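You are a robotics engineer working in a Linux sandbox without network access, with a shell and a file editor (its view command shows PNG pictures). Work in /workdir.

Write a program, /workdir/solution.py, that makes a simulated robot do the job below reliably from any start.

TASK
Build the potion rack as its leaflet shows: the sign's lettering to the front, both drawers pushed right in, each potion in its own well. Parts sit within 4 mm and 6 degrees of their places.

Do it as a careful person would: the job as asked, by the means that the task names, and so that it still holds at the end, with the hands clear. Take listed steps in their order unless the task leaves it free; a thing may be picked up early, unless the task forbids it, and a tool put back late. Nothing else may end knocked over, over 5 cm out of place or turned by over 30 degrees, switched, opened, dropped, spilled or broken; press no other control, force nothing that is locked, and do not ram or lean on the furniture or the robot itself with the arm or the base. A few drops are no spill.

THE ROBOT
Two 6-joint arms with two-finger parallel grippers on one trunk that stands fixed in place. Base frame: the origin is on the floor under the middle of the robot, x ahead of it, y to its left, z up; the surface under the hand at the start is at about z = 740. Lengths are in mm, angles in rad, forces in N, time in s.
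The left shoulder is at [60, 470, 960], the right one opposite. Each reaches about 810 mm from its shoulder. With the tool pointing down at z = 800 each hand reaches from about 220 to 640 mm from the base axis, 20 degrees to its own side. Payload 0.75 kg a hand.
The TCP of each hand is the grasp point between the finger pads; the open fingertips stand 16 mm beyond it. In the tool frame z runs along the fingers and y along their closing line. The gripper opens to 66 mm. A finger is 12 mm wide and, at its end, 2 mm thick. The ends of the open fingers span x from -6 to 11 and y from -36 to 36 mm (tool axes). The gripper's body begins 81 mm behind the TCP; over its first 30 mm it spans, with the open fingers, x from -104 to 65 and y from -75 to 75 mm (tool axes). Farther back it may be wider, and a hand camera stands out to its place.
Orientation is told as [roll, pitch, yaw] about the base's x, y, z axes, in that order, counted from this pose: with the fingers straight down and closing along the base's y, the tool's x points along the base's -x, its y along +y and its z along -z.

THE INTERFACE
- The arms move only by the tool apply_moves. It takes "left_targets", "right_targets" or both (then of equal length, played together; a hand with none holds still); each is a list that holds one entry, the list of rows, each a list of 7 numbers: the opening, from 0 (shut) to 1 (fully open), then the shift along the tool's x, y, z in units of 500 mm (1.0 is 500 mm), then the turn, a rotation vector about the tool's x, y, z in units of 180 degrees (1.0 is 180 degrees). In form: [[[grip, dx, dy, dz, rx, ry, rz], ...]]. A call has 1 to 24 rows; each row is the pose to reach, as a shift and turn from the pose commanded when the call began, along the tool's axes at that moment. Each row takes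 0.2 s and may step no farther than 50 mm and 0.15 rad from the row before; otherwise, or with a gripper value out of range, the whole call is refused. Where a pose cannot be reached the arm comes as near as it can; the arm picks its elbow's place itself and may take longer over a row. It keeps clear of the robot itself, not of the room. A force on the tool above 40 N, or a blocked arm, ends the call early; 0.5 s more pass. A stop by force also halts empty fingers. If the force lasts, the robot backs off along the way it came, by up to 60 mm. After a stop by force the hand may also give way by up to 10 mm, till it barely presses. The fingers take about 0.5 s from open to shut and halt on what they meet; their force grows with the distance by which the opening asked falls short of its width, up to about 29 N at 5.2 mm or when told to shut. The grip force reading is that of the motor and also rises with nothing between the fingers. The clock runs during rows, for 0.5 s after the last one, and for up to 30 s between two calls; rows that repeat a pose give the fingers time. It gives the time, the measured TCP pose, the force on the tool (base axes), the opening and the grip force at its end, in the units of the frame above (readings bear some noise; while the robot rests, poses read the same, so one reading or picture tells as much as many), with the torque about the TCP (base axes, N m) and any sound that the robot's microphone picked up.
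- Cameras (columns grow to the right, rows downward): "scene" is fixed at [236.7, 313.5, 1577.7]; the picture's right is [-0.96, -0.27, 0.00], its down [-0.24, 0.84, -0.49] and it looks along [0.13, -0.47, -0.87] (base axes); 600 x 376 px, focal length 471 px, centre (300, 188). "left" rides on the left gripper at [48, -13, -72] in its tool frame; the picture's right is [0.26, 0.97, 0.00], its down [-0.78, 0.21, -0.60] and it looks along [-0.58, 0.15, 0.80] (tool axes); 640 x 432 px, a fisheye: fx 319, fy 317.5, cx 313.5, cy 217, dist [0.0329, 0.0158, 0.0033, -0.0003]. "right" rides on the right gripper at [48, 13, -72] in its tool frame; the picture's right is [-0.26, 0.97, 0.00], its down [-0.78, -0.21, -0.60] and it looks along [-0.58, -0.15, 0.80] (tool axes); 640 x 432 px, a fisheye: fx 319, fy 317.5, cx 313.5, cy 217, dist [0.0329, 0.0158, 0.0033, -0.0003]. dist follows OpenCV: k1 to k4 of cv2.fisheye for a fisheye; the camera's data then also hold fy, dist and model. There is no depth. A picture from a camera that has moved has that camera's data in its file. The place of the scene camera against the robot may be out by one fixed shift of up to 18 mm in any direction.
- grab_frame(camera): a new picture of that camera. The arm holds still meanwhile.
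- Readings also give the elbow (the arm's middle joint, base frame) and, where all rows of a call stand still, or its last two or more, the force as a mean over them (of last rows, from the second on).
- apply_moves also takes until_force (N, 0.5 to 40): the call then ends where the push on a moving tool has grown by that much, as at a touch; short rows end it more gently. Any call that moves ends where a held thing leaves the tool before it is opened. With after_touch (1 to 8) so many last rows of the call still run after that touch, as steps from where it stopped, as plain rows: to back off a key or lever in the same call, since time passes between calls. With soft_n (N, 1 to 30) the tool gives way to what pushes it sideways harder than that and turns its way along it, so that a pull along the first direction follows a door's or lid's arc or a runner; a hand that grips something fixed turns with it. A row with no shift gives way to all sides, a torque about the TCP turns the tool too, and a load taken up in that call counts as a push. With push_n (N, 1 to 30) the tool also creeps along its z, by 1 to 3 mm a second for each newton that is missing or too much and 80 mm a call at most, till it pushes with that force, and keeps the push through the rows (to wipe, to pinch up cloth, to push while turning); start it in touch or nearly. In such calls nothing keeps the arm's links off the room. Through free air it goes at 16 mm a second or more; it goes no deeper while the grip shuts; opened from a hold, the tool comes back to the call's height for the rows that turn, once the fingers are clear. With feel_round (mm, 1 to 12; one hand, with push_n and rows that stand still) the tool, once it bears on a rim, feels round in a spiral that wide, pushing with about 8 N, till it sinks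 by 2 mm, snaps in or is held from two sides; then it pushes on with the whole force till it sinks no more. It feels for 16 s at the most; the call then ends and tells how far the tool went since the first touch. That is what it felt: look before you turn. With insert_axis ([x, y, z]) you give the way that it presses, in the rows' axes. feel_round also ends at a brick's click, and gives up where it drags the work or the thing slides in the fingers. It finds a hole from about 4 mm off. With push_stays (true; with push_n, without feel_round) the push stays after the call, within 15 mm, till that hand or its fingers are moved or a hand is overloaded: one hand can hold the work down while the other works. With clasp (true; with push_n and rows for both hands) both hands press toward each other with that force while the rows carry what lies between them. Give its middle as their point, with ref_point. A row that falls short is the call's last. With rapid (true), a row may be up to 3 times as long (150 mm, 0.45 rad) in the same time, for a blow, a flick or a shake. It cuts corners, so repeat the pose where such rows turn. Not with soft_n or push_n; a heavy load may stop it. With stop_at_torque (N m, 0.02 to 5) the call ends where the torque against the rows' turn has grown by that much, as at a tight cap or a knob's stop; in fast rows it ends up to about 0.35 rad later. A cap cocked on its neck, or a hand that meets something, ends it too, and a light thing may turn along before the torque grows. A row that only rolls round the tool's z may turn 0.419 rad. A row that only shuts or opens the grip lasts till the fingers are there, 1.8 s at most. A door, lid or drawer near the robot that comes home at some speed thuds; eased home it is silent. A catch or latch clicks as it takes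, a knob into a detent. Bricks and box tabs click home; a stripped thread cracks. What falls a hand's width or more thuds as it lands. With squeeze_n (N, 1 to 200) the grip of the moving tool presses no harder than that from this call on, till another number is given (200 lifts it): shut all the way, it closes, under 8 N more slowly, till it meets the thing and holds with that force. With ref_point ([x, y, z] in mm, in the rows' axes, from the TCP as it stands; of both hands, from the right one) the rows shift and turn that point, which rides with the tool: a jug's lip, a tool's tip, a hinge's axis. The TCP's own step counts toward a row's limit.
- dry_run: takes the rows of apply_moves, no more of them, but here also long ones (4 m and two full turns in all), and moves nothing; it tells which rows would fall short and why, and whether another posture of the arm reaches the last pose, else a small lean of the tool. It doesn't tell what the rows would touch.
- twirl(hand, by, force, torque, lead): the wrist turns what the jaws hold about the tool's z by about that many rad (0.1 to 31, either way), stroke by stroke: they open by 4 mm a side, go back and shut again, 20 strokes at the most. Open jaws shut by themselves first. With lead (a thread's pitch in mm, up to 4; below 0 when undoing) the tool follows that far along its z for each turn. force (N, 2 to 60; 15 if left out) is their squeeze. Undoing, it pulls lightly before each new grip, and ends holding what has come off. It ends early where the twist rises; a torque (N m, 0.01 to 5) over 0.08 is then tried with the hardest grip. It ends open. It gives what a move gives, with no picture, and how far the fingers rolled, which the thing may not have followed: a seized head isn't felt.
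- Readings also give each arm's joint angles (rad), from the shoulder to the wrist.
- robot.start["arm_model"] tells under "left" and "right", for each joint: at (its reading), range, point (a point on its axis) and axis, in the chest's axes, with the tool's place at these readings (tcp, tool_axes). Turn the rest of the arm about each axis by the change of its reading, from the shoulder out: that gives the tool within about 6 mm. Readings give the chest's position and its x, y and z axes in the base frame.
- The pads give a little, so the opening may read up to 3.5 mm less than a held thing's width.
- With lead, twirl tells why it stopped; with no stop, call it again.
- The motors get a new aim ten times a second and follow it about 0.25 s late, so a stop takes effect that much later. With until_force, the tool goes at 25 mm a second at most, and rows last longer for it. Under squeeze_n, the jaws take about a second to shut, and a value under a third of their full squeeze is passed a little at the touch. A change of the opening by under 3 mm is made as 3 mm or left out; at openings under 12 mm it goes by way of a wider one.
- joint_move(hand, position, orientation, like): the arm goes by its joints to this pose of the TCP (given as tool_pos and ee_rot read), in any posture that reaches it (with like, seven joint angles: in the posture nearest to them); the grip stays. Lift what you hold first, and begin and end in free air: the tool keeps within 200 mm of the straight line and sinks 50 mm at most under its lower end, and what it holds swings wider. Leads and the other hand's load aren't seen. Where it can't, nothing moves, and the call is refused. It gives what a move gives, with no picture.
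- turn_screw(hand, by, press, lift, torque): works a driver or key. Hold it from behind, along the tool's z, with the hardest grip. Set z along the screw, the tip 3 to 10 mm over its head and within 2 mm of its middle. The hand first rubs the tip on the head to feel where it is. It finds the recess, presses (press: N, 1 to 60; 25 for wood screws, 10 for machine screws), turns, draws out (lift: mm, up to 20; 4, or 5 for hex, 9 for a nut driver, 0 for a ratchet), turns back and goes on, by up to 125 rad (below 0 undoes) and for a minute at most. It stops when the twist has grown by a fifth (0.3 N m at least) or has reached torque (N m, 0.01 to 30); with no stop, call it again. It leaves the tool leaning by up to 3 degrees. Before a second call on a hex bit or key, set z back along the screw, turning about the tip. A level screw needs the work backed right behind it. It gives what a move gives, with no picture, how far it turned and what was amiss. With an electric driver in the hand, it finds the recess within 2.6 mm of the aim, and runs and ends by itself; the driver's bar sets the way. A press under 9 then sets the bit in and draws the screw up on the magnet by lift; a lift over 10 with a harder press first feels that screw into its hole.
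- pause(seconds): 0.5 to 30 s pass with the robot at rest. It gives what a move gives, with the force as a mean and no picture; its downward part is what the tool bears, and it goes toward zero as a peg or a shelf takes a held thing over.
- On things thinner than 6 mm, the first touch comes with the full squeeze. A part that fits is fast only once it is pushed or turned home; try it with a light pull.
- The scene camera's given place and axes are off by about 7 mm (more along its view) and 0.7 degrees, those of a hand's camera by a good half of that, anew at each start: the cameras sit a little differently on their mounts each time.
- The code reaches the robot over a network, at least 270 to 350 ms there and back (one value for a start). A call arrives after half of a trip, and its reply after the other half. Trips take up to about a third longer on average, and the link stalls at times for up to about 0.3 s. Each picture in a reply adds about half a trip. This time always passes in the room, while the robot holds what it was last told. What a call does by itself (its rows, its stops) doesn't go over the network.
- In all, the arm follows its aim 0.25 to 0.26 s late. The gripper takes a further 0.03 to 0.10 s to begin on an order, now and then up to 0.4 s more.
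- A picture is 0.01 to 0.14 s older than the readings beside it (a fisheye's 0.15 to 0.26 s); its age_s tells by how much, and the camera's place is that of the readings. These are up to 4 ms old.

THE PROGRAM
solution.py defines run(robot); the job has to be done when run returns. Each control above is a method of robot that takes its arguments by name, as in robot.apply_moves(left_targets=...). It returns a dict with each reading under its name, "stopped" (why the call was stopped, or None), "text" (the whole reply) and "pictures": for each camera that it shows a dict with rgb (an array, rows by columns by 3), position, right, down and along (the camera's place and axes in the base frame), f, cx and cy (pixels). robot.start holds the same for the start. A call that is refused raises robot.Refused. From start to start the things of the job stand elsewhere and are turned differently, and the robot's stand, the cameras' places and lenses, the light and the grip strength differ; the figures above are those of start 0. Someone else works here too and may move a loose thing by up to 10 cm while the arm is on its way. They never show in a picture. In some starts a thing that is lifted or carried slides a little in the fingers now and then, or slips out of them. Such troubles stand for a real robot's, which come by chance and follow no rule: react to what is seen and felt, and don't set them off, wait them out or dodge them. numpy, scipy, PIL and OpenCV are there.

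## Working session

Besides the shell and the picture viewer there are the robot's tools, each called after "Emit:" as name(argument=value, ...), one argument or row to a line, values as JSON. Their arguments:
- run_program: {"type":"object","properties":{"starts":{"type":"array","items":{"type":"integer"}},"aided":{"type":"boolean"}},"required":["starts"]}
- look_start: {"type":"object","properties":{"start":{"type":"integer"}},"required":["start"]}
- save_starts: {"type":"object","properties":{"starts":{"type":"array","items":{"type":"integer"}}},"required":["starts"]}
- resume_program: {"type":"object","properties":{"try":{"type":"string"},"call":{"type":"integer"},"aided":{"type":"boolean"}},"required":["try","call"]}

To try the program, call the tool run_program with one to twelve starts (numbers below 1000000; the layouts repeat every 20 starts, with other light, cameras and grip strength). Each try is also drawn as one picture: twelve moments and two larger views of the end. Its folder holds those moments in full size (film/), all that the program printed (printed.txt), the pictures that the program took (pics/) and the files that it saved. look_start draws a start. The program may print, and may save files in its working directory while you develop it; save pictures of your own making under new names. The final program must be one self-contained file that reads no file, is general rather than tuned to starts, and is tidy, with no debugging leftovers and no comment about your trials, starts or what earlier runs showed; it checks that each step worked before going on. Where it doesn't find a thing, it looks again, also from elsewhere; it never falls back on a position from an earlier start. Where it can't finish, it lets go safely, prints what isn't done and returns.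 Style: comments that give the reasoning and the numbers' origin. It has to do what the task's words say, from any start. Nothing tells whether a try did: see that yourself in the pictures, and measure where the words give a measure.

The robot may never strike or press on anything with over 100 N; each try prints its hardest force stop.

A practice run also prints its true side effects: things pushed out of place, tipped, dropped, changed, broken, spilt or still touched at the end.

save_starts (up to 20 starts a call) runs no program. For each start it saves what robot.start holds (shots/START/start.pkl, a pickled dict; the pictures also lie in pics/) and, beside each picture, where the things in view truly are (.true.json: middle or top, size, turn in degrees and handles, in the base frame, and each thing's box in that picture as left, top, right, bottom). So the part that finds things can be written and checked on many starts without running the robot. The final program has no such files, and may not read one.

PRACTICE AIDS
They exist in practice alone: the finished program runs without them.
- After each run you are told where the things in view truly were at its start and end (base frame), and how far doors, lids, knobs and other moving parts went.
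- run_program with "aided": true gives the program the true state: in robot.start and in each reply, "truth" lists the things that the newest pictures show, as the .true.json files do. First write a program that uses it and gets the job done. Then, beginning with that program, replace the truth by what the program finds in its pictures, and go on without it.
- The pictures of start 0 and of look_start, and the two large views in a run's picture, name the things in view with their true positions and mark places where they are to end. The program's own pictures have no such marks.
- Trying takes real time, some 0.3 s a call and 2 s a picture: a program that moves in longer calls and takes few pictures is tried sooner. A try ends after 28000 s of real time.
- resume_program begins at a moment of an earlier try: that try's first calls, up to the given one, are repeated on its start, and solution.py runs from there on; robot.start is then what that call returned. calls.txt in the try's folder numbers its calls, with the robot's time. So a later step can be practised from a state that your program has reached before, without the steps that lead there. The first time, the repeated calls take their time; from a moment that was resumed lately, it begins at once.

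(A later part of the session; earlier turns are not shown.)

```bash
cd /workdir && cat src/a_geom.py src/d_arm.py src/e_bench.py
```

```text
import collections
import functools
import itertools

import cv2
import numpy as np
from scipy.ndimage import gaussian_filter
from scipy.spatial.transform import Rotation

# ----------------------------------------------------------------------------
# Poses (4 x 4 matrices, mm) and the arms' kinematics
# ----------------------------------------------------------------------------

DEG = np.pi / 180
EX, EY, EZ = np.eye(3)
RANDOM = np.random.default_rng(0)
FINGERS_DOWN = np.diag([-1.0, 1.0, -1.0])  # the tool's axes at roll = pitch = yaw = 0


def rot(vector):
    return cv2.Rodrigues(np.asarray(vector, float))[0]


def rotvec(matrix):
    return Rotation.from_matrix(matrix).as_rotvec()


def pose(at=(0, 0, 0), axes=None):
    result = np.eye(4)
    result[:3, 3] = at
    if axes is not None:
        result[:3, :3] = axes
    return result


def shift(x=0.0, y=0.0, z=0.0):
    return pose((x, y, z))


def turn(axis, degrees):
    return pose(axes=rot(np.asarray(axis) * degrees * DEG))


def inv(a):
    return pose(-a[:3, :3].T @ a[:3, 3], a[:3, :3].T)


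def apply(a, points):
    return np.asarray(points) @ a[:3, :3].T + a[:3, 3]


def from_twist(twist):
    """The pose of a shift (mm) and a rotation vector (rad)."""
    return pose(twist[:3], rot(twist[3:]))


def to_twist(a):
    return np.concatenate([a[:3, 3], rotvec(a[:3, :3])])


def twist_map(frame):
    """Turns a small twist in a frame's axes into the same motion in the axes in which the frame is given."""
    axes = frame[:3, :3]
    return np.block([[axes, np.cross(frame[:3, 3], axes.T).T], [0 * axes, axes]])


def apart(a, b):
    """Distance (mm) and angle (degrees) between two poses."""
    twist = to_twist(inv(a) @ b)
    return np.linalg.norm(twist[:3]), np.linalg.norm(twist[3:]) / DEG


def between(a, b, share):
    """The pose that share of the way along the straight line from a to b."""
    return a @ from_twist(to_twist(inv(a) @ b) * share)


def unit(vectors):
    return vectors / (np.linalg.norm(vectors, axis=-1, keepdims=True) + 1e-12)


def squared_up(axes):
    """The rotation nearest to a matrix of rounded axes."""
    left, _, right = np.linalg.svd(axes)
    return left @ right


# Link lengths as they follow from the joints' points in robot.start["arm_model"].
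UPPER_ARM, UPPER_ARM_KINK = np.hypot(300, 60), np.arctan2(60, 300)
FOREARM, HAND = 300.0, 199.8


class Kinematics:
    """Waist, shoulder, elbow, forearm roll, wrist pitch and wrist roll of one arm."""

    def __init__(self, model, chest):
        self.shoulder = np.asarray(chest, float) + model["point"][1]
        self.hand_sign = np.sign(model["axis"][0][2])  # the left arm is the right one's mirror image
        self.limits = np.delete(np.array(model["range"]), 2, axis=0)  # the third joint is a dummy

    def frames(self, q):
        """The joints' points and axes (6 x 3 each) and the tool's pose."""
        sign = self.hand_sign
        waist = rot(EZ * sign * q[0])
        elbow = self.shoulder + waist @ rot(EY * (q[1] + UPPER_ARM_KINK)) @ EZ * UPPER_ARM
        forearm = waist @ rot(EY * (q[1] + q[2]))
        wrist = elbow + forearm[:, 2] * FOREARM
        rolled = forearm @ rot(EZ * sign * q[3])
        tool = rolled @ rot(EY * q[4]) @ rot(EZ * sign * q[5])
        points = np.array([self.shoulder, self.shoulder, elbow, wrist, wrist, wrist])
        axes = np.array([EZ * sign, waist[:, 1], waist[:, 1], forearm[:, 2] * sign, rolled[:, 1], tool[:, 2] * sign])
        return points, axes, pose(wrist + tool[:, 2] * HAND, tool)

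    def tool(self, q):
        return self.frames(q)[2]

    def jacobian(self, q):
        """The tool's twist, in its own axes, for each joint's turn."""
        points, axes, tool = self.frames(q)
        return np.hstack([np.cross(axes, tool[:3, 3] - points) @ tool[:3, :3], axes @ tool[:3, :3]]).T

    def stretch(self, tools):
        """How far the wrist is from the shoulder; the straight arm gives 606 mm."""
        return np.linalg.norm(tools[..., :3, 3] - HAND * tools[..., :3, 2] - self.shoulder, axis=-1)

    def joints(self, tools):
        """The elbow-up joint angles for one pose or a stack of poses."""
        wrist = tools[..., :3, 3] - HAND * tools[..., :3, 2] - self.shoulder
        heading = np.arctan2(wrist[..., 1], wrist[..., 0])
        cosine = ((wrist ** 2).sum(-1) - UPPER_ARM ** 2 - FOREARM ** 2) / (2 * UPPER_ARM * FOREARM)
        bend = np.arccos(np.clip(cosine, -1, 1))
        lean = (np.arctan2(np.hypot(wrist[..., 0], wrist[..., 1]), wrist[..., 2])
                - np.arctan2(FOREARM * np.sin(bend), UPPER_ARM + FOREARM * np.cos(bend)))
        (ch, sh), (cp, sp) = ((np.cos(angle), np.sin(angle)) for angle in (heading, lean + bend))
        forearm_axes = np.stack([ch * cp, sh * cp, -sp, -sh, ch, 0 * ch, ch * sp, sh * sp, cp], -1)
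        hand = forearm_axes.reshape(*heading.shape, 3, 3) @ tools[..., :3, :3]
        sign = self.hand_sign
        return np.stack([sign * heading, lean - UPPER_ARM_KINK, bend + UPPER_ARM_KINK,
                         sign * np.arctan2(hand[..., 1, 2], hand[..., 0, 2]),
                         np.arccos(np.clip(hand[..., 2, 2], -1, 1)),
                         sign * np.arctan2(hand[..., 2, 1], -hand[..., 2, 0])], -1)
from c_vision import *

# ----------------------------------------------------------------------------
# One arm: where its hand truly is, and how to bring it somewhere
# ----------------------------------------------------------------------------

OPENING = 66.0
FINGER_SHAPES = {side: Shape(*finger_solids(side), spacing=1.5) for side in (-1, 1)}


class Mishap(Exception):
    """A step didn't go as planned. The job then takes stock and tries again."""


class Stuck(Exception):
    """The job can't be finished."""


class PoseError:
    """A Kalman filter for the difference between the hand's true pose and the one read from the motors.

    Its state: the joints' offsets (6), their give under the arm's weight (6), a shift of the shoulder (3)
    and a twist of the hand (6) that holds only near the posture of the last look.
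    """

    PRIOR = np.concatenate([np.array([1.2, 1.5, 1.5, 3, 3, 3, 0, 2, 2, 3, 3, 3]) * DEG, [6, 6, 4],
                            [2, 2, 2], [0.5 * DEG] * 3]) ** 2
    NEAR = 0.5  # rad: over such a change of posture the local twist is forgotten

    def __init__(self, kinematics):
        self.kinematics = kinematics
        self.state, self.doubt, self.last = np.zeros(21), np.diag(self.PRIOR), np.zeros(6)

    def _levers(self, q):
        """The hand's lever about each joint against gravity, in arm lengths."""
        points, axes, tool = self.kinematics.frames(q)
        return (np.cross(apply(tool, (-15, 0, -110)) - points, -EZ) * axes).sum(1) / (600, 600, 400, 200, 200, 200)

    def _kept(self, q):
        return np.concatenate([np.ones(15), np.full(6, np.exp(-0.5 * ((q - self.last) ** 2).sum() / self.NEAR ** 2))])

    def true_pose(self, q):
        state = self.state * self._kept(q)
        return (shift(*state[12:15]) @ self.kinematics.tool(q + state[:6] + state[6:12] * self._levers(q))
                @ from_twist(state[15:]))

    def joints_for(self, tool):
        """The joint readings at which the hand truly has this pose."""
        q = self.last
        for _ in range(4):
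            state = self.state * self._kept(q)
            q = (self.kinematics.joints(shift(*-state[12:15]) @ tool @ inv(from_twist(state[15:])))
                 - state[:6] - state[6:12] * self._levers(q))
        return q

    def _spread(self, q):
        kept, jacobian = self._kept(q), self.kinematics.jacobian(q + self.state[:6])
        doubt = self.doubt * np.outer(kept, kept) + np.diag(self.PRIOR * (1 - kept ** 2))
        doubt[15:, 15:] += spread(0.5, 0.12)  # the readings' noise
        shoulder = np.vstack([self.kinematics.tool(q)[:3, :3].T, np.zeros((3, 3))])
        return doubt, np.hstack([jacobian, jacobian * self._levers(q), shoulder, np.eye(6)])

    def unsettle(self, q):
        """Allows for the joints' backlash, about a degree each, which a push on the hand can take up."""
        effect = self.kinematics.jacobian(q) * DEG
        self.state, self.doubt, self.last = self.state * self._kept(q), self._spread(q)[0], q
        self.doubt[15:, 15:] += effect @ effect.T

    def unanchor(self, anchor):
        """Allows for the anchor's own error. To the arm, that is a turn of its waist and a shift of its shoulder."""
        effect = np.zeros((21, 3))
        effect[12:15] = np.column_stack([EX, EY, np.cross(EZ, self.kinematics.shoulder - anchor)])
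        effect[0, 2] = self.kinematics.hand_sign
        self.doubt = self.doubt + effect @ np.diag([25, 25, 5 * DEG]) ** 2 @ effect.T

    def doubt_at(self, q):
        doubt, effect = self._spread(q)
        return effect @ doubt @ effect.T

    def learn(self, q, tool, tool_doubt):
        """Takes in the outcome of a fit that began from true_pose(q) and doubt_at(q)."""
        doubt, effect = self._spread(q)
        before = effect @ doubt @ effect.T
        gain = doubt @ effect.T @ np.linalg.inv(before)
        self.state, self.last = self.state * self._kept(q), q
        for _ in range(3):
            self.state = self.state + gain @ to_twist(inv(self.true_pose(q)) @ tool)
        self.doubt = doubt - gain @ (before - tool_doubt) @ gain.T


class Arm:
    # Measured in free air, for each joint, in rad: the command leads the reading by LEAD_UP while the angle
    # grows and by LEAD_DOWN while it shrinks. The shoulder's large figure is the arm's weight at 480 mm.
    LEAD_UP = np.array([3, -3.5, 4, 4, 6, 3.5]) / 1000
    LEAD_DOWN = np.array([-3, -40, -14, -3, -6, -4]) / 1000
    STIFFNESS = np.array([120, 165, 180, 70, 120, 20]) * 1000.0  # N mm / rad, from pressing on the board

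    def __init__(self, robot, name):
        self.robot, self.name = robot, name
        self.kinematics = Kinematics(robot.start["arm_model"][name], robot.start["chest position"])
        self.error = PoseError(self.kinematics)
        self.hand = Body(name + " hand", np.eye(4), Shape([], palm_solids(self.kinematics.hand_sign)))
        self.fingers = [Body(name + " finger", np.eye(4), FINGER_SHAPES[side], self.hand) for side in (-1, 1)]
        self.note(robot.start)
        self.camera = Body(name + " camera", inv(self.read) @ camera_pose(robot.start["pictures"][name]), None, self.hand)
        self.opening, self.held, self.grasp = OPENING, None, None
        self.heading, self.trim = np.zeros(6), np.zeros((2, 6))
        self.aim, self.aim_is_exact = self.read, False

    @property
    def bodies(self):
        return [self.hand, *self.fingers]

    def note(self, reply):
        axes = Rotation.from_euler("xyz", reply[self.name + "_ee_rot"]).as_matrix() @ FINGERS_DOWN
        self.read = pose(reply[self.name + "_tool_pos"], axes)
        self.q = self.kinematics.joints(self.read)
        self.width, self.force = reply[self.name + "_width"], np.array(reply[self.name + "_wrist_force"])
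        self.hand.local = self.error.true_pose(self.q)
        self.set_fingers(self.width)

    def set_fingers(self, width):
        for side, finger in zip((-1, 1), self.fingers):
            finger.local = shift(y=side * width / 2)

    def _lead(self, q):
        """What the command must be ahead of the reading to get the joints through their friction."""
        lever = np.linalg.norm((self.kinematics.tool(q)[:3, 3] - self.kinematics.shoulder)[:2])
        down = self.LEAD_DOWN * (1, 0.25 + 0.75 * lever / 480, 1, 1, 1, 1) + self.trim[0]
        return down + (self.LEAD_UP + self.trim[1] - down) * (self.heading + 1) / 2

    def _send(self, aims, **options):
        """Plays the aims as rows, 24 to a call."""
        while aims:
            rows = [[self.opening / OPENING, *(to_twist(inv(self.aim) @ aim) / (500, 500, 500, np.pi, np.pi, np.pi)).tolist()]
                    for aim in aims[:24]]
            reply = self.robot.apply_moves(**{self.name + "_targets": [rows]}, **options)
            self.note(reply)
            if reply["stopped"] or "out of reach" in reply["text"]:
                self.aim, self.aim_is_exact = self.read, False
                raise Mishap(f"the {self.name} arm stopped short: {reply['stopped'] or 'out of reach'}")
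            self.aim, aims = aims[:24][-1], aims[24:]

    def resync(self):
        """Rows count from the commanded pose, which isn't told; a joint move on the spot sets it. Needs free air."""
        if not self.aim_is_exact:
            aim = self.kinematics.tool(self.q + self._lead(self.q))
            angles = Rotation.from_matrix(aim[:3, :3] @ FINGERS_DOWN).as_euler("xyz")
            try:
                self.note(self.robot.joint_move(hand=self.name, position=aim[:3, 3].tolist(), orientation=angles.tolist(),
                                                like=np.insert(self.q, 2, 0).tolist()))
                self.aim, self.aim_is_exact = aim, True
            except self.robot.Refused:
                pass  # the leads' trim makes up for it until the next chance

    def play(self, postures, force=None, **options):
        """Goes through the postures, one to a row. With force (N, base frame) it leans on what is in its way."""
        aims, previous = [], self.q
        for q in postures:
            if force is None:
                self.heading = np.clip(self.heading + (q - previous) / 0.002, -1, 1)
            previous, lead = q, self._lead(q)
            if force is not None:
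                lead = lead + self.kinematics.jacobian(q)[:3].T @ (force @ self.kinematics.tool(q)[:3, :3]) / self.STIFFNESS
            aim, last = self.kinematics.tool(q + lead), (aims or [self.aim])[-1]
            steps = int(max(np.divide(apart(last, aim), (45, 8)))) + 1  # a row may step 50 mm and 8.6 degrees
            aims += [between(last, aim, (k + 1) / steps) for k in range(steps)]
        self._send(aims + aims[-1:], **options)

    def line(self, target, step=20.0):
        """Postures along the straight line to a true pose, step mm (or a third as many degrees) apart."""
        steps = int(max(np.divide(apart(self.hand.pose, target), (step, step / 3)))) + 1
        return [self.error.joints_for(between(self.hand.pose, target, (k + 1) / steps)) for k in range(steps)]

    def move(self, target, step=20.0, **options):
        """A straight move through free air; what it misses by trims the leads."""
        postures = self.line(target, step)
        self.play(postures, **options)
        miss = np.clip(postures[-1] - self.q, -0.015, 0.015)
        self.trim = np.clip(self.trim + miss * (0.35 + 0.2 * np.outer((-1, 1), self.heading)), -0.025, 0.025)

    def settle(self, target, mm=1.0, degrees=0.6, tries=5):
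        for _ in range(tries):
            if max(np.divide(apart(self.hand.pose, target), (mm, degrees))) < 1:
                break
            self.move(target)

    def give(self, direction):
        """How far the fingertips yield to a push along a direction, in mm/N."""
        levers = self.kinematics.jacobian(self.q)[:3].T @ (direction @ self.read[:3, :3])
        return (levers ** 2 / self.STIFFNESS).sum()

    def grip(self, opening):
        self.opening = opening
        self._send([self.aim] * 3)
from d_arm import *

# ----------------------------------------------------------------------------
# What stands on the bench, and looking at it
# ----------------------------------------------------------------------------

SHAPES = {"side": Shape(side_solids()), "divider": Shape(divider_solids()), "tread": Shape(tread_solids()),
          "sign": Shape(sign_solids()), "drawer": Shape(drawer_solids()), "plinth": Shape(plinth_solids()),
          "board": Shape(*board_solids()), "surroundings": Shape([], surroundings_solids()),
          "ground": Shape([], ground_solids()), "stand": Shape([], stand_solids()), "unexplored": Shape([], unexplored_solids()),
          **{name: Shape(potion_solids(name), spacing=2.2) for name in COLOURS if "potion" in name}}
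BOARD_LEVEL = 749.0  # the task gives the bench as 740 high; the board and the mat under it add 9 mm
# In the order of the search: what is found no longer misleads it, so the most striking parts come first.
KIT = ("red potion", "yellow potion", "green potion", "blue potion", "drawer", "drawer", "side", "side", "divider",
       "sign", "tread", "tread")


class Part(Body):
    """A part of the kit. drift is how far it may stray between two looks, as a covariance."""

    def __init__(self, name):
        super().__init__(name, np.eye(4), SHAPES[name])
        self.kind = name.split()[-1]
        self.drift = self.place = self.origin = None
        self.seen = self.doubtful = False
        self.failures = collections.Counter()  # by arm and grasp

    def lay(self, where, mm, degrees):
        """It lies on something level, so its height and tilt are known best."""
        level = inv(where) @ shift(*apply(where, self.shape.middle))
        self.put(where, None, spread((mm, mm, mm / 3), (degrees / 3, degrees / 3, degrees), level))
        self.drift = spread((0.25, 0.25, 0.05), (0.1, 0.1, 0.25), level)

    def relabel(self, twin):
        """Takes as its frame another one in which it looks the same."""
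        self.local = self.local @ twin
        effect = twist_map(inv(twin))
        self.doubt, self.drift = effect @ self.doubt @ effect.T, effect @ self.drift @ effect.T

    def keep_to_place(self):
        """A part that has been built in can only be within its play; that makes it a landmark, too."""
        home, play = self.place.plinth.pose @ self.place.local, self.place.play
        stray = np.clip(to_twist(inv(home) @ self.pose), -play, play)
        self.put(home @ from_twist(stray), None, np.diag(play / 2.5) ** 2)

    def attach(self, hand, tool, pinch):
        """Between flat pads it can slide and turn, but hardly tilt."""
        self.local, self.parent = inv(tool), hand
        self.doubt = spread((2, 0.5, 1.5), (1.5, 2.5, 1.5), tool @ shift(*pinch))
        self.drift = spread((0.8, 0.2, 0.6), (0.5, 1.5, 0.5), tool @ shift(*pinch))


class Bench:
    def __init__(self, robot):
        self.robot = robot
        self.arms = [Arm(robot, "left"), Arm(robot, "right")]
        self.casts, self.last_view = {}, None
        # The plinth is the anchor: all other poses, the hands' too, are measured against it.
        # Until it has been seen, it only marks the middle of the arms' reach.
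        self.plinth = Body("plinth", shift(480, 0, BOARD_LEVEL), SHAPES["plinth"])
        self.board = Body("board", np.eye(4), SHAPES["board"], self.plinth)
        self.surroundings = Body("surroundings", np.eye(4), SHAPES["surroundings"], self.plinth)
        self.unexplored = Body("unexplored", np.eye(4), SHAPES["unexplored"], self.plinth)
        self.parts, self.missing = [], [Part(name) for name in KIT]

    def other(self, arm):
        return self.arms[1 - self.arms.index(arm)]

    def obstacles(self, but=None):
        """A missing part may still be where it was last seen."""
        unsure = {self.unexplored if part.drift is None else part for part in self.missing}
        return [body for body in [*self.things, *unsure, self.surroundings, self.stand] if body is not but]

    @property
    def stand(self):
        left, right = (arm.kinematics.shoulder + arm.error.state[12:15] for arm in self.arms)
        return Body("stand", pose((left + right) / 2, rot(EZ * (right - left)[0] / (left - right)[1])), SHAPES["stand"])

    @property
    def things(self):
        return [self.board, self.plinth, *self.parts]

    @property
    def landmarks(self):
        return [self.board, self.plinth, *(part for part in self.parts if part.place)]

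    @property
    def bodies(self):
        return self.things + [body for arm in self.arms for body in arm.bodies]

    def calibrate_camera(self, arm, picture):
        """The fingers' outlines tell how the camera sits on its mount. A crease can pass for one, hence the tries."""
        arm.camera.doubt, tries = spread((2.8, 2.8, 5.5), 0.3), []
        for _ in range(8):
            fit = Fit([View(picture, arm.camera)], arm.fingers, arm.fingers).run()
            tries.append((fit.support(*arm.fingers)[1], arm.camera.local))
            fit.restore(fit.priors)
        arm.camera.local, arm.camera.doubt = max(tries, key=lambda one: one[0])[1], None

    def picture(self, arm):
        return self.robot.grab_frame(camera=arm.name)["pictures"][arm.name]

    def view(self, arm, picture=None):
        return View(picture or self.picture(arm), arm.camera, self.casts.get(arm, np.zeros(3)))

    def fit(self, arm, view):
        """Fits the hand, the board (loose by 1 mm against the plinth) and all parts to a picture of that hand."""
        self.board.local, self.board.doubt = np.eye(4), spread((0.7, 0.7, 0), (0, 0, 0.3))
        arm.hand.local, arm.hand.doubt = arm.error.true_pose(arm.q), arm.error.doubt_at(arm.q)
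        fit = Fit([view], self.bodies, self.things).run(balance=True)
        arm.hand.doubt = None
        return fit

    def keep(self, arm, fit):
        arm.error.learn(arm.q, arm.hand.local, fit.doubt_of(arm.hand))
        self.casts[arm] = fit.views[0].cast
        for part in self.parts:
            part.doubt = fit.doubt_of(part) + part.drift
            if part.place:
                part.keep_to_place()

    def look(self, arm, part=None, picture=None):
        """Takes a picture, learns from it, and marks the loose parts that should show in it and don't.

        The given part is the one that matters now; it is also sought a little way from where it was.
        """
        view = self.view(arm, picture)
        fit = self.fit(arm, view)
        count, share = fit.support(*self.landmarks)
        if count >= 15 and share < 0.7:
            fit.restore(fit.priors)
            arm.error.unsettle(arm.q)
            fit = max(fit, self.fit(arm, view), key=lambda one: one.support(*self.landmarks)[1])
            fit.restore(fit.results)
        if part and fit.misses(part, 0.6):
            fit = self._seek_near(arm, view, fit, part)
        self.keep(arm, fit)
        for other in self.parts:
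            if other is part:
                part.doubtful, part.seen = fit.misses(part, 0.45), fit.support(part)[0] >= 10
            elif not other.place and other.parent is None and fit.misses(other, 0.3, 25):
                other.doubtful = True
        to_camera = twist_map(inv(arm.camera.local))
        self.last_view = view.freeze(arm.fingers, to_camera @ fit.doubt_of(arm.hand) @ to_camera.T + spread(0.7, 0.1))
        return self.last_view

    def _seek_near(self, arm, view, fit, part):
        """Tries poses up to a centimetre off. Gives the fit anew if one is clearly better."""
        doubt, wider = part.doubt, 16 * part.drift + spread(3, 3, shift(*part.shape.middle))
        part.local = fit.priors[fit.unknowns.index(part)]
        count, share = refit(part, [view], self.bodies, wider, wider, 4)
        found = part.local
        part.doubt = doubt
        fit.restore(fit.results)
        if share < max(fit.support(part)[1] + 0.15, 0.6) or merit(count, share) < max(merit(*fit.support(part)), 0) + 4:
            return fit
        part.local, part.doubt = found, 4 * part.drift + spread(1, 1)
        return self.fit(arm, view)

    def lose(self, part):
        self.parts.remove(part)
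        self.missing.append(part)
        part.doubtful = False
```

```bash
cd /workdir && cat src/c_vision.py
```

```text
from b_shapes import *

# ----------------------------------------------------------------------------
# Fitting the shapes to pictures
# ----------------------------------------------------------------------------


def spread(mm, degrees, frame=np.eye(4)):
    """The covariance of a twist from its standard deviations along and about the axes of a frame."""
    effect = twist_map(frame) * np.concatenate([np.ones(3) * mm, np.ones(3) * degrees * DEG])
    return effect @ effect.T


class Body:
    """A frame that rides on its parent (or stands in the base frame), perhaps with a shape.

    doubt is the covariance of its pose, as a twist in its own axes; None holds it fixed.
    """

    def __init__(self, name, local, shape=None, parent=None, doubt=None):
        self.name, self.local, self.shape, self.parent, self.doubt = name, local, shape, parent, doubt

    @property
    def pose(self):
        return self.local if self.parent is None else self.parent.pose @ self.local

    def put(self, where, parent, doubt):
        self.local = where if parent is None else inv(parent.pose) @ where
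        self.parent, self.doubt = parent, doubt

    def chain(self):
        return [self] + ([] if self.parent is None else self.parent.chain())


def camera_pose(picture):
    return pose(picture["position"], squared_up(np.column_stack([picture[axis] for axis in ("right", "down", "along")])))


def tones(rgb):
    """Log brightness and two log colour ratios: light and colour cast only shift them."""
    red, green, blue = np.moveaxis(np.log(np.asarray(rgb, np.float32) + 10), -1, 0)
    return np.stack([(red + green + blue) / 3, red - green, green - blue], -1)


GAMMA = 1.5  # with this exponent, tabs and their slots measure the same from both sides
TONES = tones(list(COLOURS.values()))  # material, (facing up, upright), tone
TONE_SPREAD = np.array([[0.22, 0.07, 0.10], [0.38, 0.13, 0.20]])  # upright faces take on the colours round them
TONE_SLACK = np.array([2.2 if "potion" in name else 1.5 if name in ("slot", "hole", "well", "purple") else 1.0
                       for name in COLOURS])


def expected_tones(materials, upward):
    share = np.clip(upward, 0, 1)[:, None]
    mean = TONES[materials, 0] * share + TONES[materials, 1] * (1 - share)
    return mean, (TONE_SPREAD[0] * share + TONE_SPREAD[1] * (1 - share)) * TONE_SLACK[materials, None]


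def likeness(tone, mean, deviation):
    """1 for the expected colour, falling off slowly enough to forgive shadows and gloss."""
    return 1 / (1 + (((tone - mean) / deviation) ** 2).sum(-1) / 9) ** 2


class View:
    """One picture with its lens and the body of its camera (x right, y down, z along)."""

    def __init__(self, picture, camera, cast=(0, 0, 0)):
        self.camera, self.cast, self.foreground = camera, np.array(cast, float), []
        # The lens blurs light, not grey values: edges are only unbiased with the gamma undone.
        self.light = cv2.GaussianBlur(np.asarray(picture["rgb"], np.float32) ** GAMMA, (0, 0), 0.6)
        self.rgb = self.light ** (1 / GAMMA)
        self.focal = np.array([picture["f"], picture.get("fy", picture["f"])])
        self.centre = np.array([picture["cx"], picture["cy"]])
        self.bend = np.array([1, *picture["dist"]]) if picture.get("model") == "fisheye" else None
        self.size = np.array(self.rgb.shape[1::-1])

    def freeze(self, foreground, doubt):
        """Keeps the camera, and the bodies that hid part of the picture, where they were when it was taken."""
        self.camera = Body(self.camera.name, self.camera.pose, doubt=doubt)
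        self.foreground = [Body(body.name, inv(self.camera.pose) @ body.pose, body.shape, self.camera) for body in foreground]
        return self

    def _radius(self, angle):
        if self.bend is None:
            return np.tan(np.minimum(angle, 1.5))
        return angle * np.polyval(self.bend[::-1], angle ** 2)

    def project(self, points):
        """Pixels of points that are given in the camera's frame."""
        off_axis = np.hypot(points[..., 0], points[..., 1]) + 1e-9
        scale = self._radius(np.arctan2(off_axis, points[..., 2])) / off_axis
        return points[..., :2] * scale[..., None] * self.focal + self.centre

    def pixels(self, points):
        return self.project(apply(inv(self.camera.pose), points))

    def rays(self, pixels):
        """Unit rays through pixels, in the base frame."""
        flat = (pixels - self.centre) / self.focal
        radius = np.linalg.norm(flat, axis=-1, keepdims=True) + 1e-9
        angles = np.linspace(0, 1.45, 600)
        angle = np.interp(radius, self._radius(angles), angles)
        return np.concatenate([flat / radius * np.sin(angle), np.cos(angle)], -1) @ self.camera.pose[:3, :3].T

    def shows(self, pixels, border=4):
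        """The fisheye's corners are black beyond 1.13 focal lengths from the centre."""
        inside = ((pixels > border) & (pixels < self.size - 1 - border)).all(-1)
        return inside & (np.linalg.norm((pixels - self.centre) / self.focal, axis=-1) < 1.11)

    def sample(self, pixels):
        grid = np.asarray(pixels, np.float32).reshape(-1, pixels.shape[-2], 2)
        colours = cv2.remap(self.light, grid, None, cv2.INTER_LINEAR, borderMode=cv2.BORDER_REPLICATE)
        return colours.reshape(*pixels.shape[:-1], 3)

    def render(self, bodies, pixels):
        """What the model shows at pixels: depth, body, material, upward part of the normal, roughness."""
        rays, eye = self.rays(pixels), self.camera.pose[:3, 3]
        depth, upward = np.full(len(rays), np.inf), np.zeros(len(rays))
        owner, material, rough = np.full(len(rays), -1), np.full(len(rays), -1), np.zeros(len(rays), bool)
        for index, body in enumerate([*bodies, *self.foreground]):
            where, shape = body.pose, body.shape
            to_middle = apply(where, shape.middle) - eye
            slack = to_middle @ to_middle - shape.radius ** 2
            near = np.flatnonzero(rays @ to_middle > (np.sqrt(slack) if slack > 0 else -np.inf))
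            if len(near):
                reach, solid, normal = shape.cast(apply(inv(where), eye), rays[near] @ where[:3, :3])
                nearer = reach < depth[near]
                near, solid = near[nearer], solid[nearer]
                depth[near], owner[near], upward[near] = reach[nearer], index, normal[nearer] @ where[2, :3]
                material[near], rough[near] = shape.materials[solid], shape.is_rough[solid]
        return depth, owner, material, upward, rough


class Edges:
    """The model's edge points that a view should show, and the colours expected on their two sides."""

    BESIDE = 2.0  # px: far enough from an edge to be clear of its blur

    def __init__(self, view, bodies, measured):
        self.view, self.bodies = view, bodies
        eye = view.camera.pose[:3, 3]
        found = []
        for index, body in enumerate(bodies):
            if body in measured:
                shape, where = body.shape, body.pose
                to_eye = apply(inv(where), eye) - shape.points
                first, second = ((normal * to_eye).sum(1) > 0 for normal in shape.normals)
                crease = (shape.normals[0] * shape.normals[1]).sum(1) < 0.6
                keep = np.flatnonzero((first != second) | (first & crease))
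                found.append(np.column_stack([np.full(len(keep), index), keep, apply(where, shape.points[keep]),
                                              shape.tangents[keep] @ where[:3, :3].T]))
        found = np.vstack(found)
        pixels = view.pixels(found[:, 2:5])
        along = view.pixels(found[:, 2:5] + 0.1 * found[:, 5:]) - pixels
        # Points closer together than a pixel, or off the picture, tell nothing.
        keep = view.shows(pixels) & (np.linalg.norm(along, axis=1) > 0.03)
        found, pixels, along = found[keep], pixels[keep], unit(along[keep])
        across = along[:, ::-1] * (1, -1)

        offsets = np.array([-self.BESIDE - 0.6, -0.25, 0.25, self.BESIDE + 0.6])
        beside = pixels + offsets[:, None, None] * across
        depth, _, material, upward, rough = (a.reshape(4, -1) for a in view.render(bodies, beside.reshape(-1, 2)))
        mean, deviation = (a.reshape(4, -1, 3) for a in expected_tones(material.ravel(), upward.ravel()))
        known = material >= 0
        mean[~known] = 0
        # An edge counts where it is in plain sight, has some contrast, and no second edge runs close by.
        step = np.linalg.norm((mean[2] - mean[1]) / TONE_SPREAD[0], axis=1)
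        other = np.linalg.norm((mean[[0, 3]] - mean[[1, 2]]) / TONE_SPREAD[0], axis=2).max(0)
        distance = np.linalg.norm(found[:, 2:5] - eye, axis=1)
        keep = (depth[1:3].max(0) > distance - 1.5) & ~rough.any(0) & (step > 1) & (other < 0.5 * step)
        keep &= np.abs(depth[1:3] - distance).min(0) < 6
        self.owner, self.index = found[keep, 0].astype(int), found[keep, 1].astype(int)
        self.pixels, self.along, self.across = pixels[keep], along[keep], across[keep]
        self.mean, self.deviation, self.known = mean[::3, keep], deviation[::3, keep], known[::3, keep]
        self.material, self.upward, self.contrast = material[::3, keep], upward[::3, keep], step[keep]
        # The shapes are good to about 0.25 mm, which is more than a pixel for what is near the lens.
        self.slack = np.hypot(1, 0.25 * view.focal[0] / distance[keep])

    def points(self):
        points = np.zeros((len(self.owner), 3))
        for index in np.unique(self.owner):
            body, mine = self.bodies[index], self.owner == index
            points[mine] = apply(body.pose, body.shape.points[self.index[mine]])
        return points

    def offsets(self):
        """How far across the edge each point has moved since it was first projected, in px."""
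        return ((self.view.pixels(self.points()) - self.pixels) * self.across).sum(1)

    def jacobian(self, unknowns):
        """The offsets' change with the twists of the unknown bodies."""
        points, view = self.points(), self.view
        gradient = ((view.pixels(points + 0.01 * np.eye(3)[:, None]) - view.pixels(points)) * self.across).sum(2).T * 100
        result = np.zeros((len(points), 6 * len(unknowns)))
        for column, unknown in enumerate(unknowns):
            carries = np.array([unknown in body.chain() for body in self.bodies])[self.owner]
            sign = carries[:, None] - float(unknown in view.camera.chain())
            where = unknown.pose
            twist = np.hstack([gradient @ where[:3, :3], np.cross(points - where[:3, 3], gradient) @ where[:3, :3]])
            result[:, 6 * column:6 * column + 6] = sign * twist
        return result

    def search(self, reach):
        """Scores every half pixel within reach of each point as the place of its edge."""
        pad = int(2 * self.BESIDE)
        steps = np.arange(-2 * reach - pad, 2 * reach + pad + 1) / 2
        line = self.pixels[:, None] + steps[:, None] * self.across[:, None]
        colours = sum(self.view.sample(line + k * self.along[:, None]) for k in (-1.2, 0, 1.2)) / 3
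        tone = tones(colours ** (1 / GAMMA)) - self.view.cast
        sides = tone[:, :-2 * pad], tone[:, 2 * pad:]
        score = 1.0
        for own, other in (0, 1), (1, 0):
            # Against an unknown background, any colour will do but the thing's own.
            fits = likeness(sides[own], self.mean[own][:, None], self.deviation[own][:, None])
            differs = 1 - 0.8 * likeness(sides[own], sides[other], 2 * TONE_SPREAD[0])
            score = score * np.where(self.known[own][:, None], fits, differs)
        seen, wanted = (sides[1] - sides[0]) / TONE_SPREAD[0], (self.mean[1] - self.mean[0]) / TONE_SPREAD[0]
        agree = np.clip((unit(seen) * unit(wanted)[:, None]).sum(2), 0, 1)
        strength = (seen ** 2).sum(2)
        score = np.sqrt(score) * np.where(self.known.all(0)[:, None], agree, 1) * strength / (strength + 0.5)

        # The edge itself is where the colour changes fastest.
        change = colours[:, pad + 2:2 - pad] - colours[:, pad - 2:-pad - 2]
        slope = np.linalg.norm(change, axis=2)
        before, here, after = slope[:, :-2], slope[:, 1:-1], slope[:, 2:]
        peak = (here > before) & (here >= after) & self.view.shows(line[:, pad + 1:-pad - 1])
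        self.places = steps[pad + 1:-pad - 1] + 0.25 * (after - before) / np.maximum(2 * here - before - after, 1e-6)
        self.scores = np.where(peak, score[:, 1:-1], 0)
        self.sides = [side[:, 1:-1] for side in sides]

    def match(self, offsets, blur):
        """The best candidate near each offset: its place, its weight and its index."""
        blur = np.maximum(blur, 0.75 * self.slack)[:, None]
        weight = self.scores * np.exp(-0.5 * np.minimum(((self.places - offsets[:, None]) / blur) ** 2, 50))
        best = weight.argmax(1)
        rows = np.arange(len(best))
        return self.places[rows, best], weight[rows, best] / (weight[rows, best] + 0.15), best

    def worth(self, blur):
        """A table of what it is worth to move each point by each half-pixel step."""
        kernel = np.exp(-0.5 * (np.arange(-int(6 * blur), int(6 * blur) + 1) / (2 * blur)) ** 2)
        return np.log1p(np.minimum(cv2.filter2D(self.scores, -1, kernel[None], borderType=cv2.BORDER_CONSTANT), 1) / 0.3)

    def balance(self):
        """Learns the picture's brightness and colour cast from the faces beside well-matched edges."""
        _, weight, best = self.match(self.offsets(), 1.0)
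        seen = np.stack([side[np.arange(len(best)), best] for side in self.sides])
        use = self.known & (self.upward > 0.7) & (weight > 0.4) & (TONE_SLACK[self.material] == 1)
        use &= self.material != MATERIAL["black"]
        if use.sum() > 30:
            self.view.cast += np.median((seen - self.mean)[use], axis=0)


class Fit:
    """Moves the doubtful bodies until the model's edges lie on those of the pictures."""

    NOISE = 1.0  # px; neighbouring points err alike, so this is several times one point's scatter

    def __init__(self, views, bodies, measured):
        self.views, self.bodies, self.measured = views, bodies, measured
        chains = [link for body in [*measured, *(view.camera for view in views)] for link in body.chain()]
        self.unknowns = [body for body in dict.fromkeys(chains) if body.doubt is not None]
        self.priors = [body.local.copy() for body in self.unknowns]
        size = 6 * len(self.unknowns)
        self.prior_doubt = np.zeros((size, size))
        for k, body in enumerate(self.unknowns):
            self.prior_doubt[6 * k:6 * k + 6, 6 * k:6 * k + 6] = body.doubt + spread(1e-3, 1e-3)
        self.prior_weight = np.linalg.inv(self.prior_doubt)
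        self.doubt = self.prior_doubt

    def run(self, balance=False):
        reach = self._look(self.prior_doubt)
        if reach > 5:
            self._explore(self.prior_doubt, reach)
            self._look(reach=max(6, reach // 3))
            self._explore(self.prior_doubt / 9, max(6, reach // 3))
        self._settle(3.0, 2.0, 1.5, 1.0)
        for edges in self.edges * balance:
            edges.balance()
        self._look(reach=5)
        self._settle(1.5, 1.0, 0.8, 0.7)
        self.results = [body.local.copy() for body in self.unknowns]
        self.matched = [edges.match(edges.offsets(), 0.8)[1] > 0.45 for edges in self.edges]
        return self

    def restore(self, poses):
        """Puts the bodies back to self.priors or to self.results."""
        for body, local in zip(self.unknowns, poses):
            body.local = local.copy()

    def _departure(self):
        return np.concatenate([to_twist(inv(prior) @ body.local) for body, prior in zip(self.unknowns, self.priors)])

    def _move(self, step):
        for k, body in enumerate(self.unknowns):
            body.local = body.local @ from_twist(step[6 * k:6 * k + 6])

    def _look(self, doubt=None, reach=None):
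        self.edges = [Edges(view, self.bodies, self.measured) for view in self.views]
        self.edges = [edges for edges in self.edges if len(edges.owner)]
        if reach is None:
            jacobians = [edges.jacobian(self.unknowns) for edges in self.edges]
            wander = np.concatenate([np.sqrt(((j @ doubt) * j).sum(1)) for j in jacobians] + [[1.0]])
            reach = int(np.clip(3 * np.percentile(wander, 90), 5, 60))
        for edges in self.edges:
            edges.search(reach)
        return reach

    def _explore(self, doubt, reach):
        """Cross-entropy search, which does not get caught on the nearest edge as the fine fit would."""
        if not self.edges:
            return
        jacobian = np.vstack([edges.jacobian(self.unknowns) for edges in self.edges])
        rows = np.unique(np.linspace(0, len(jacobian) - 1, 500).astype(int))
        jacobian, departure = jacobian[rows], self._departure()
        mean = np.zeros(len(doubt))
        for blur in np.geomspace(max(reach / 8, 1.5), 1.2, 4):
            table = np.vstack([edges.worth(blur) for edges in self.edges])[rows]
            table[:, [0, -1]] = 0
            for _ in range(3):
                steps = mean + RANDOM.standard_normal((700, len(mean))) @ np.linalg.cholesky(doubt).T
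                columns = np.clip(2 * steps @ jacobian.T + table.shape[1] / 2, 0, table.shape[1] - 1).astype(int)
                total = departure + steps
                value = table[np.arange(len(rows)), columns].sum(1) - ((total @ self.prior_weight) * total).sum(1)
                best = steps[np.argsort(-value)[:50]]
                doubt = 0.75 * (best - mean).T @ (best - mean) / len(best) + 0.2 * doubt
                mean = best.mean(0)
        self._move(mean)

    def _settle(self, *blurs):
        for blur in blurs:
            normal, pull = self.prior_weight.copy(), -self.prior_weight @ self._departure()
            for edges in self.edges:
                offsets, jacobian = edges.offsets(), edges.jacobian(self.unknowns)
                places, weight, _ = edges.match(offsets, blur)
                weighted = jacobian.T * weight / (self.NOISE * edges.slack) ** 2
                normal += weighted @ jacobian
                pull += weighted @ (places - offsets)
            self.doubt = np.linalg.inv(normal)
            self._move(self.doubt @ pull)

    def support(self, *bodies):
        """How many of these bodies' edge points should show, and the share that was found. Faint ones count less."""
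        expected = found = 0.0
        for edges, matched in zip(self.edges, self.matched):
            mine = np.isin(edges.owner, [self.bodies.index(body) for body in bodies if body in self.bodies])
            weight = mine * np.minimum(edges.contrast / 4, 1) ** 2
            expected += weight.sum()
            found += weight @ matched
        return round(expected), found / max(expected, 1)

    def doubt_of(self, body):
        k = 6 * self.unknowns.index(body)
        return self.doubt[k:k + 6, k:k + 6]

    def misses(self, body, share, count=10):
        """A part in place has two thirds of its edge points or more, less in shadow; chance gives a quarter."""
        expected, found = self.support(body)
        return expected >= count and found < share


def merit(count, share):
    """Rates a fit's support. A pose that hides most of a part mustn't win with a few lucky points."""
    return count * (share - 0.4)


def refit(part, views, bodies, doubt, strays, count):
    """Fits one part from its pose and from count more, drawn round it with the covariance strays.

    Leaves it at the best of them, with a slight preference for the first, and gives that fit's support.
    """
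    start, tries = part.local, []
    for stray in np.zeros(6), *RANDOM.multivariate_normal(np.zeros(6), strays, count):
        # In many small steps, a wide turn keeps to its axis.
        part.local, part.doubt = start @ np.linalg.matrix_power(from_twist(stray / 64), 64), doubt
        fit = Fit(views, bodies, [part]).run()
        tries.append((merit(*fit.support(part)) + 3 * (not tries), fit.support(part), part.local))
        fit.restore(fit.priors)
    _, support, part.local = max(tries, key=lambda one: one[0])
    return support
```

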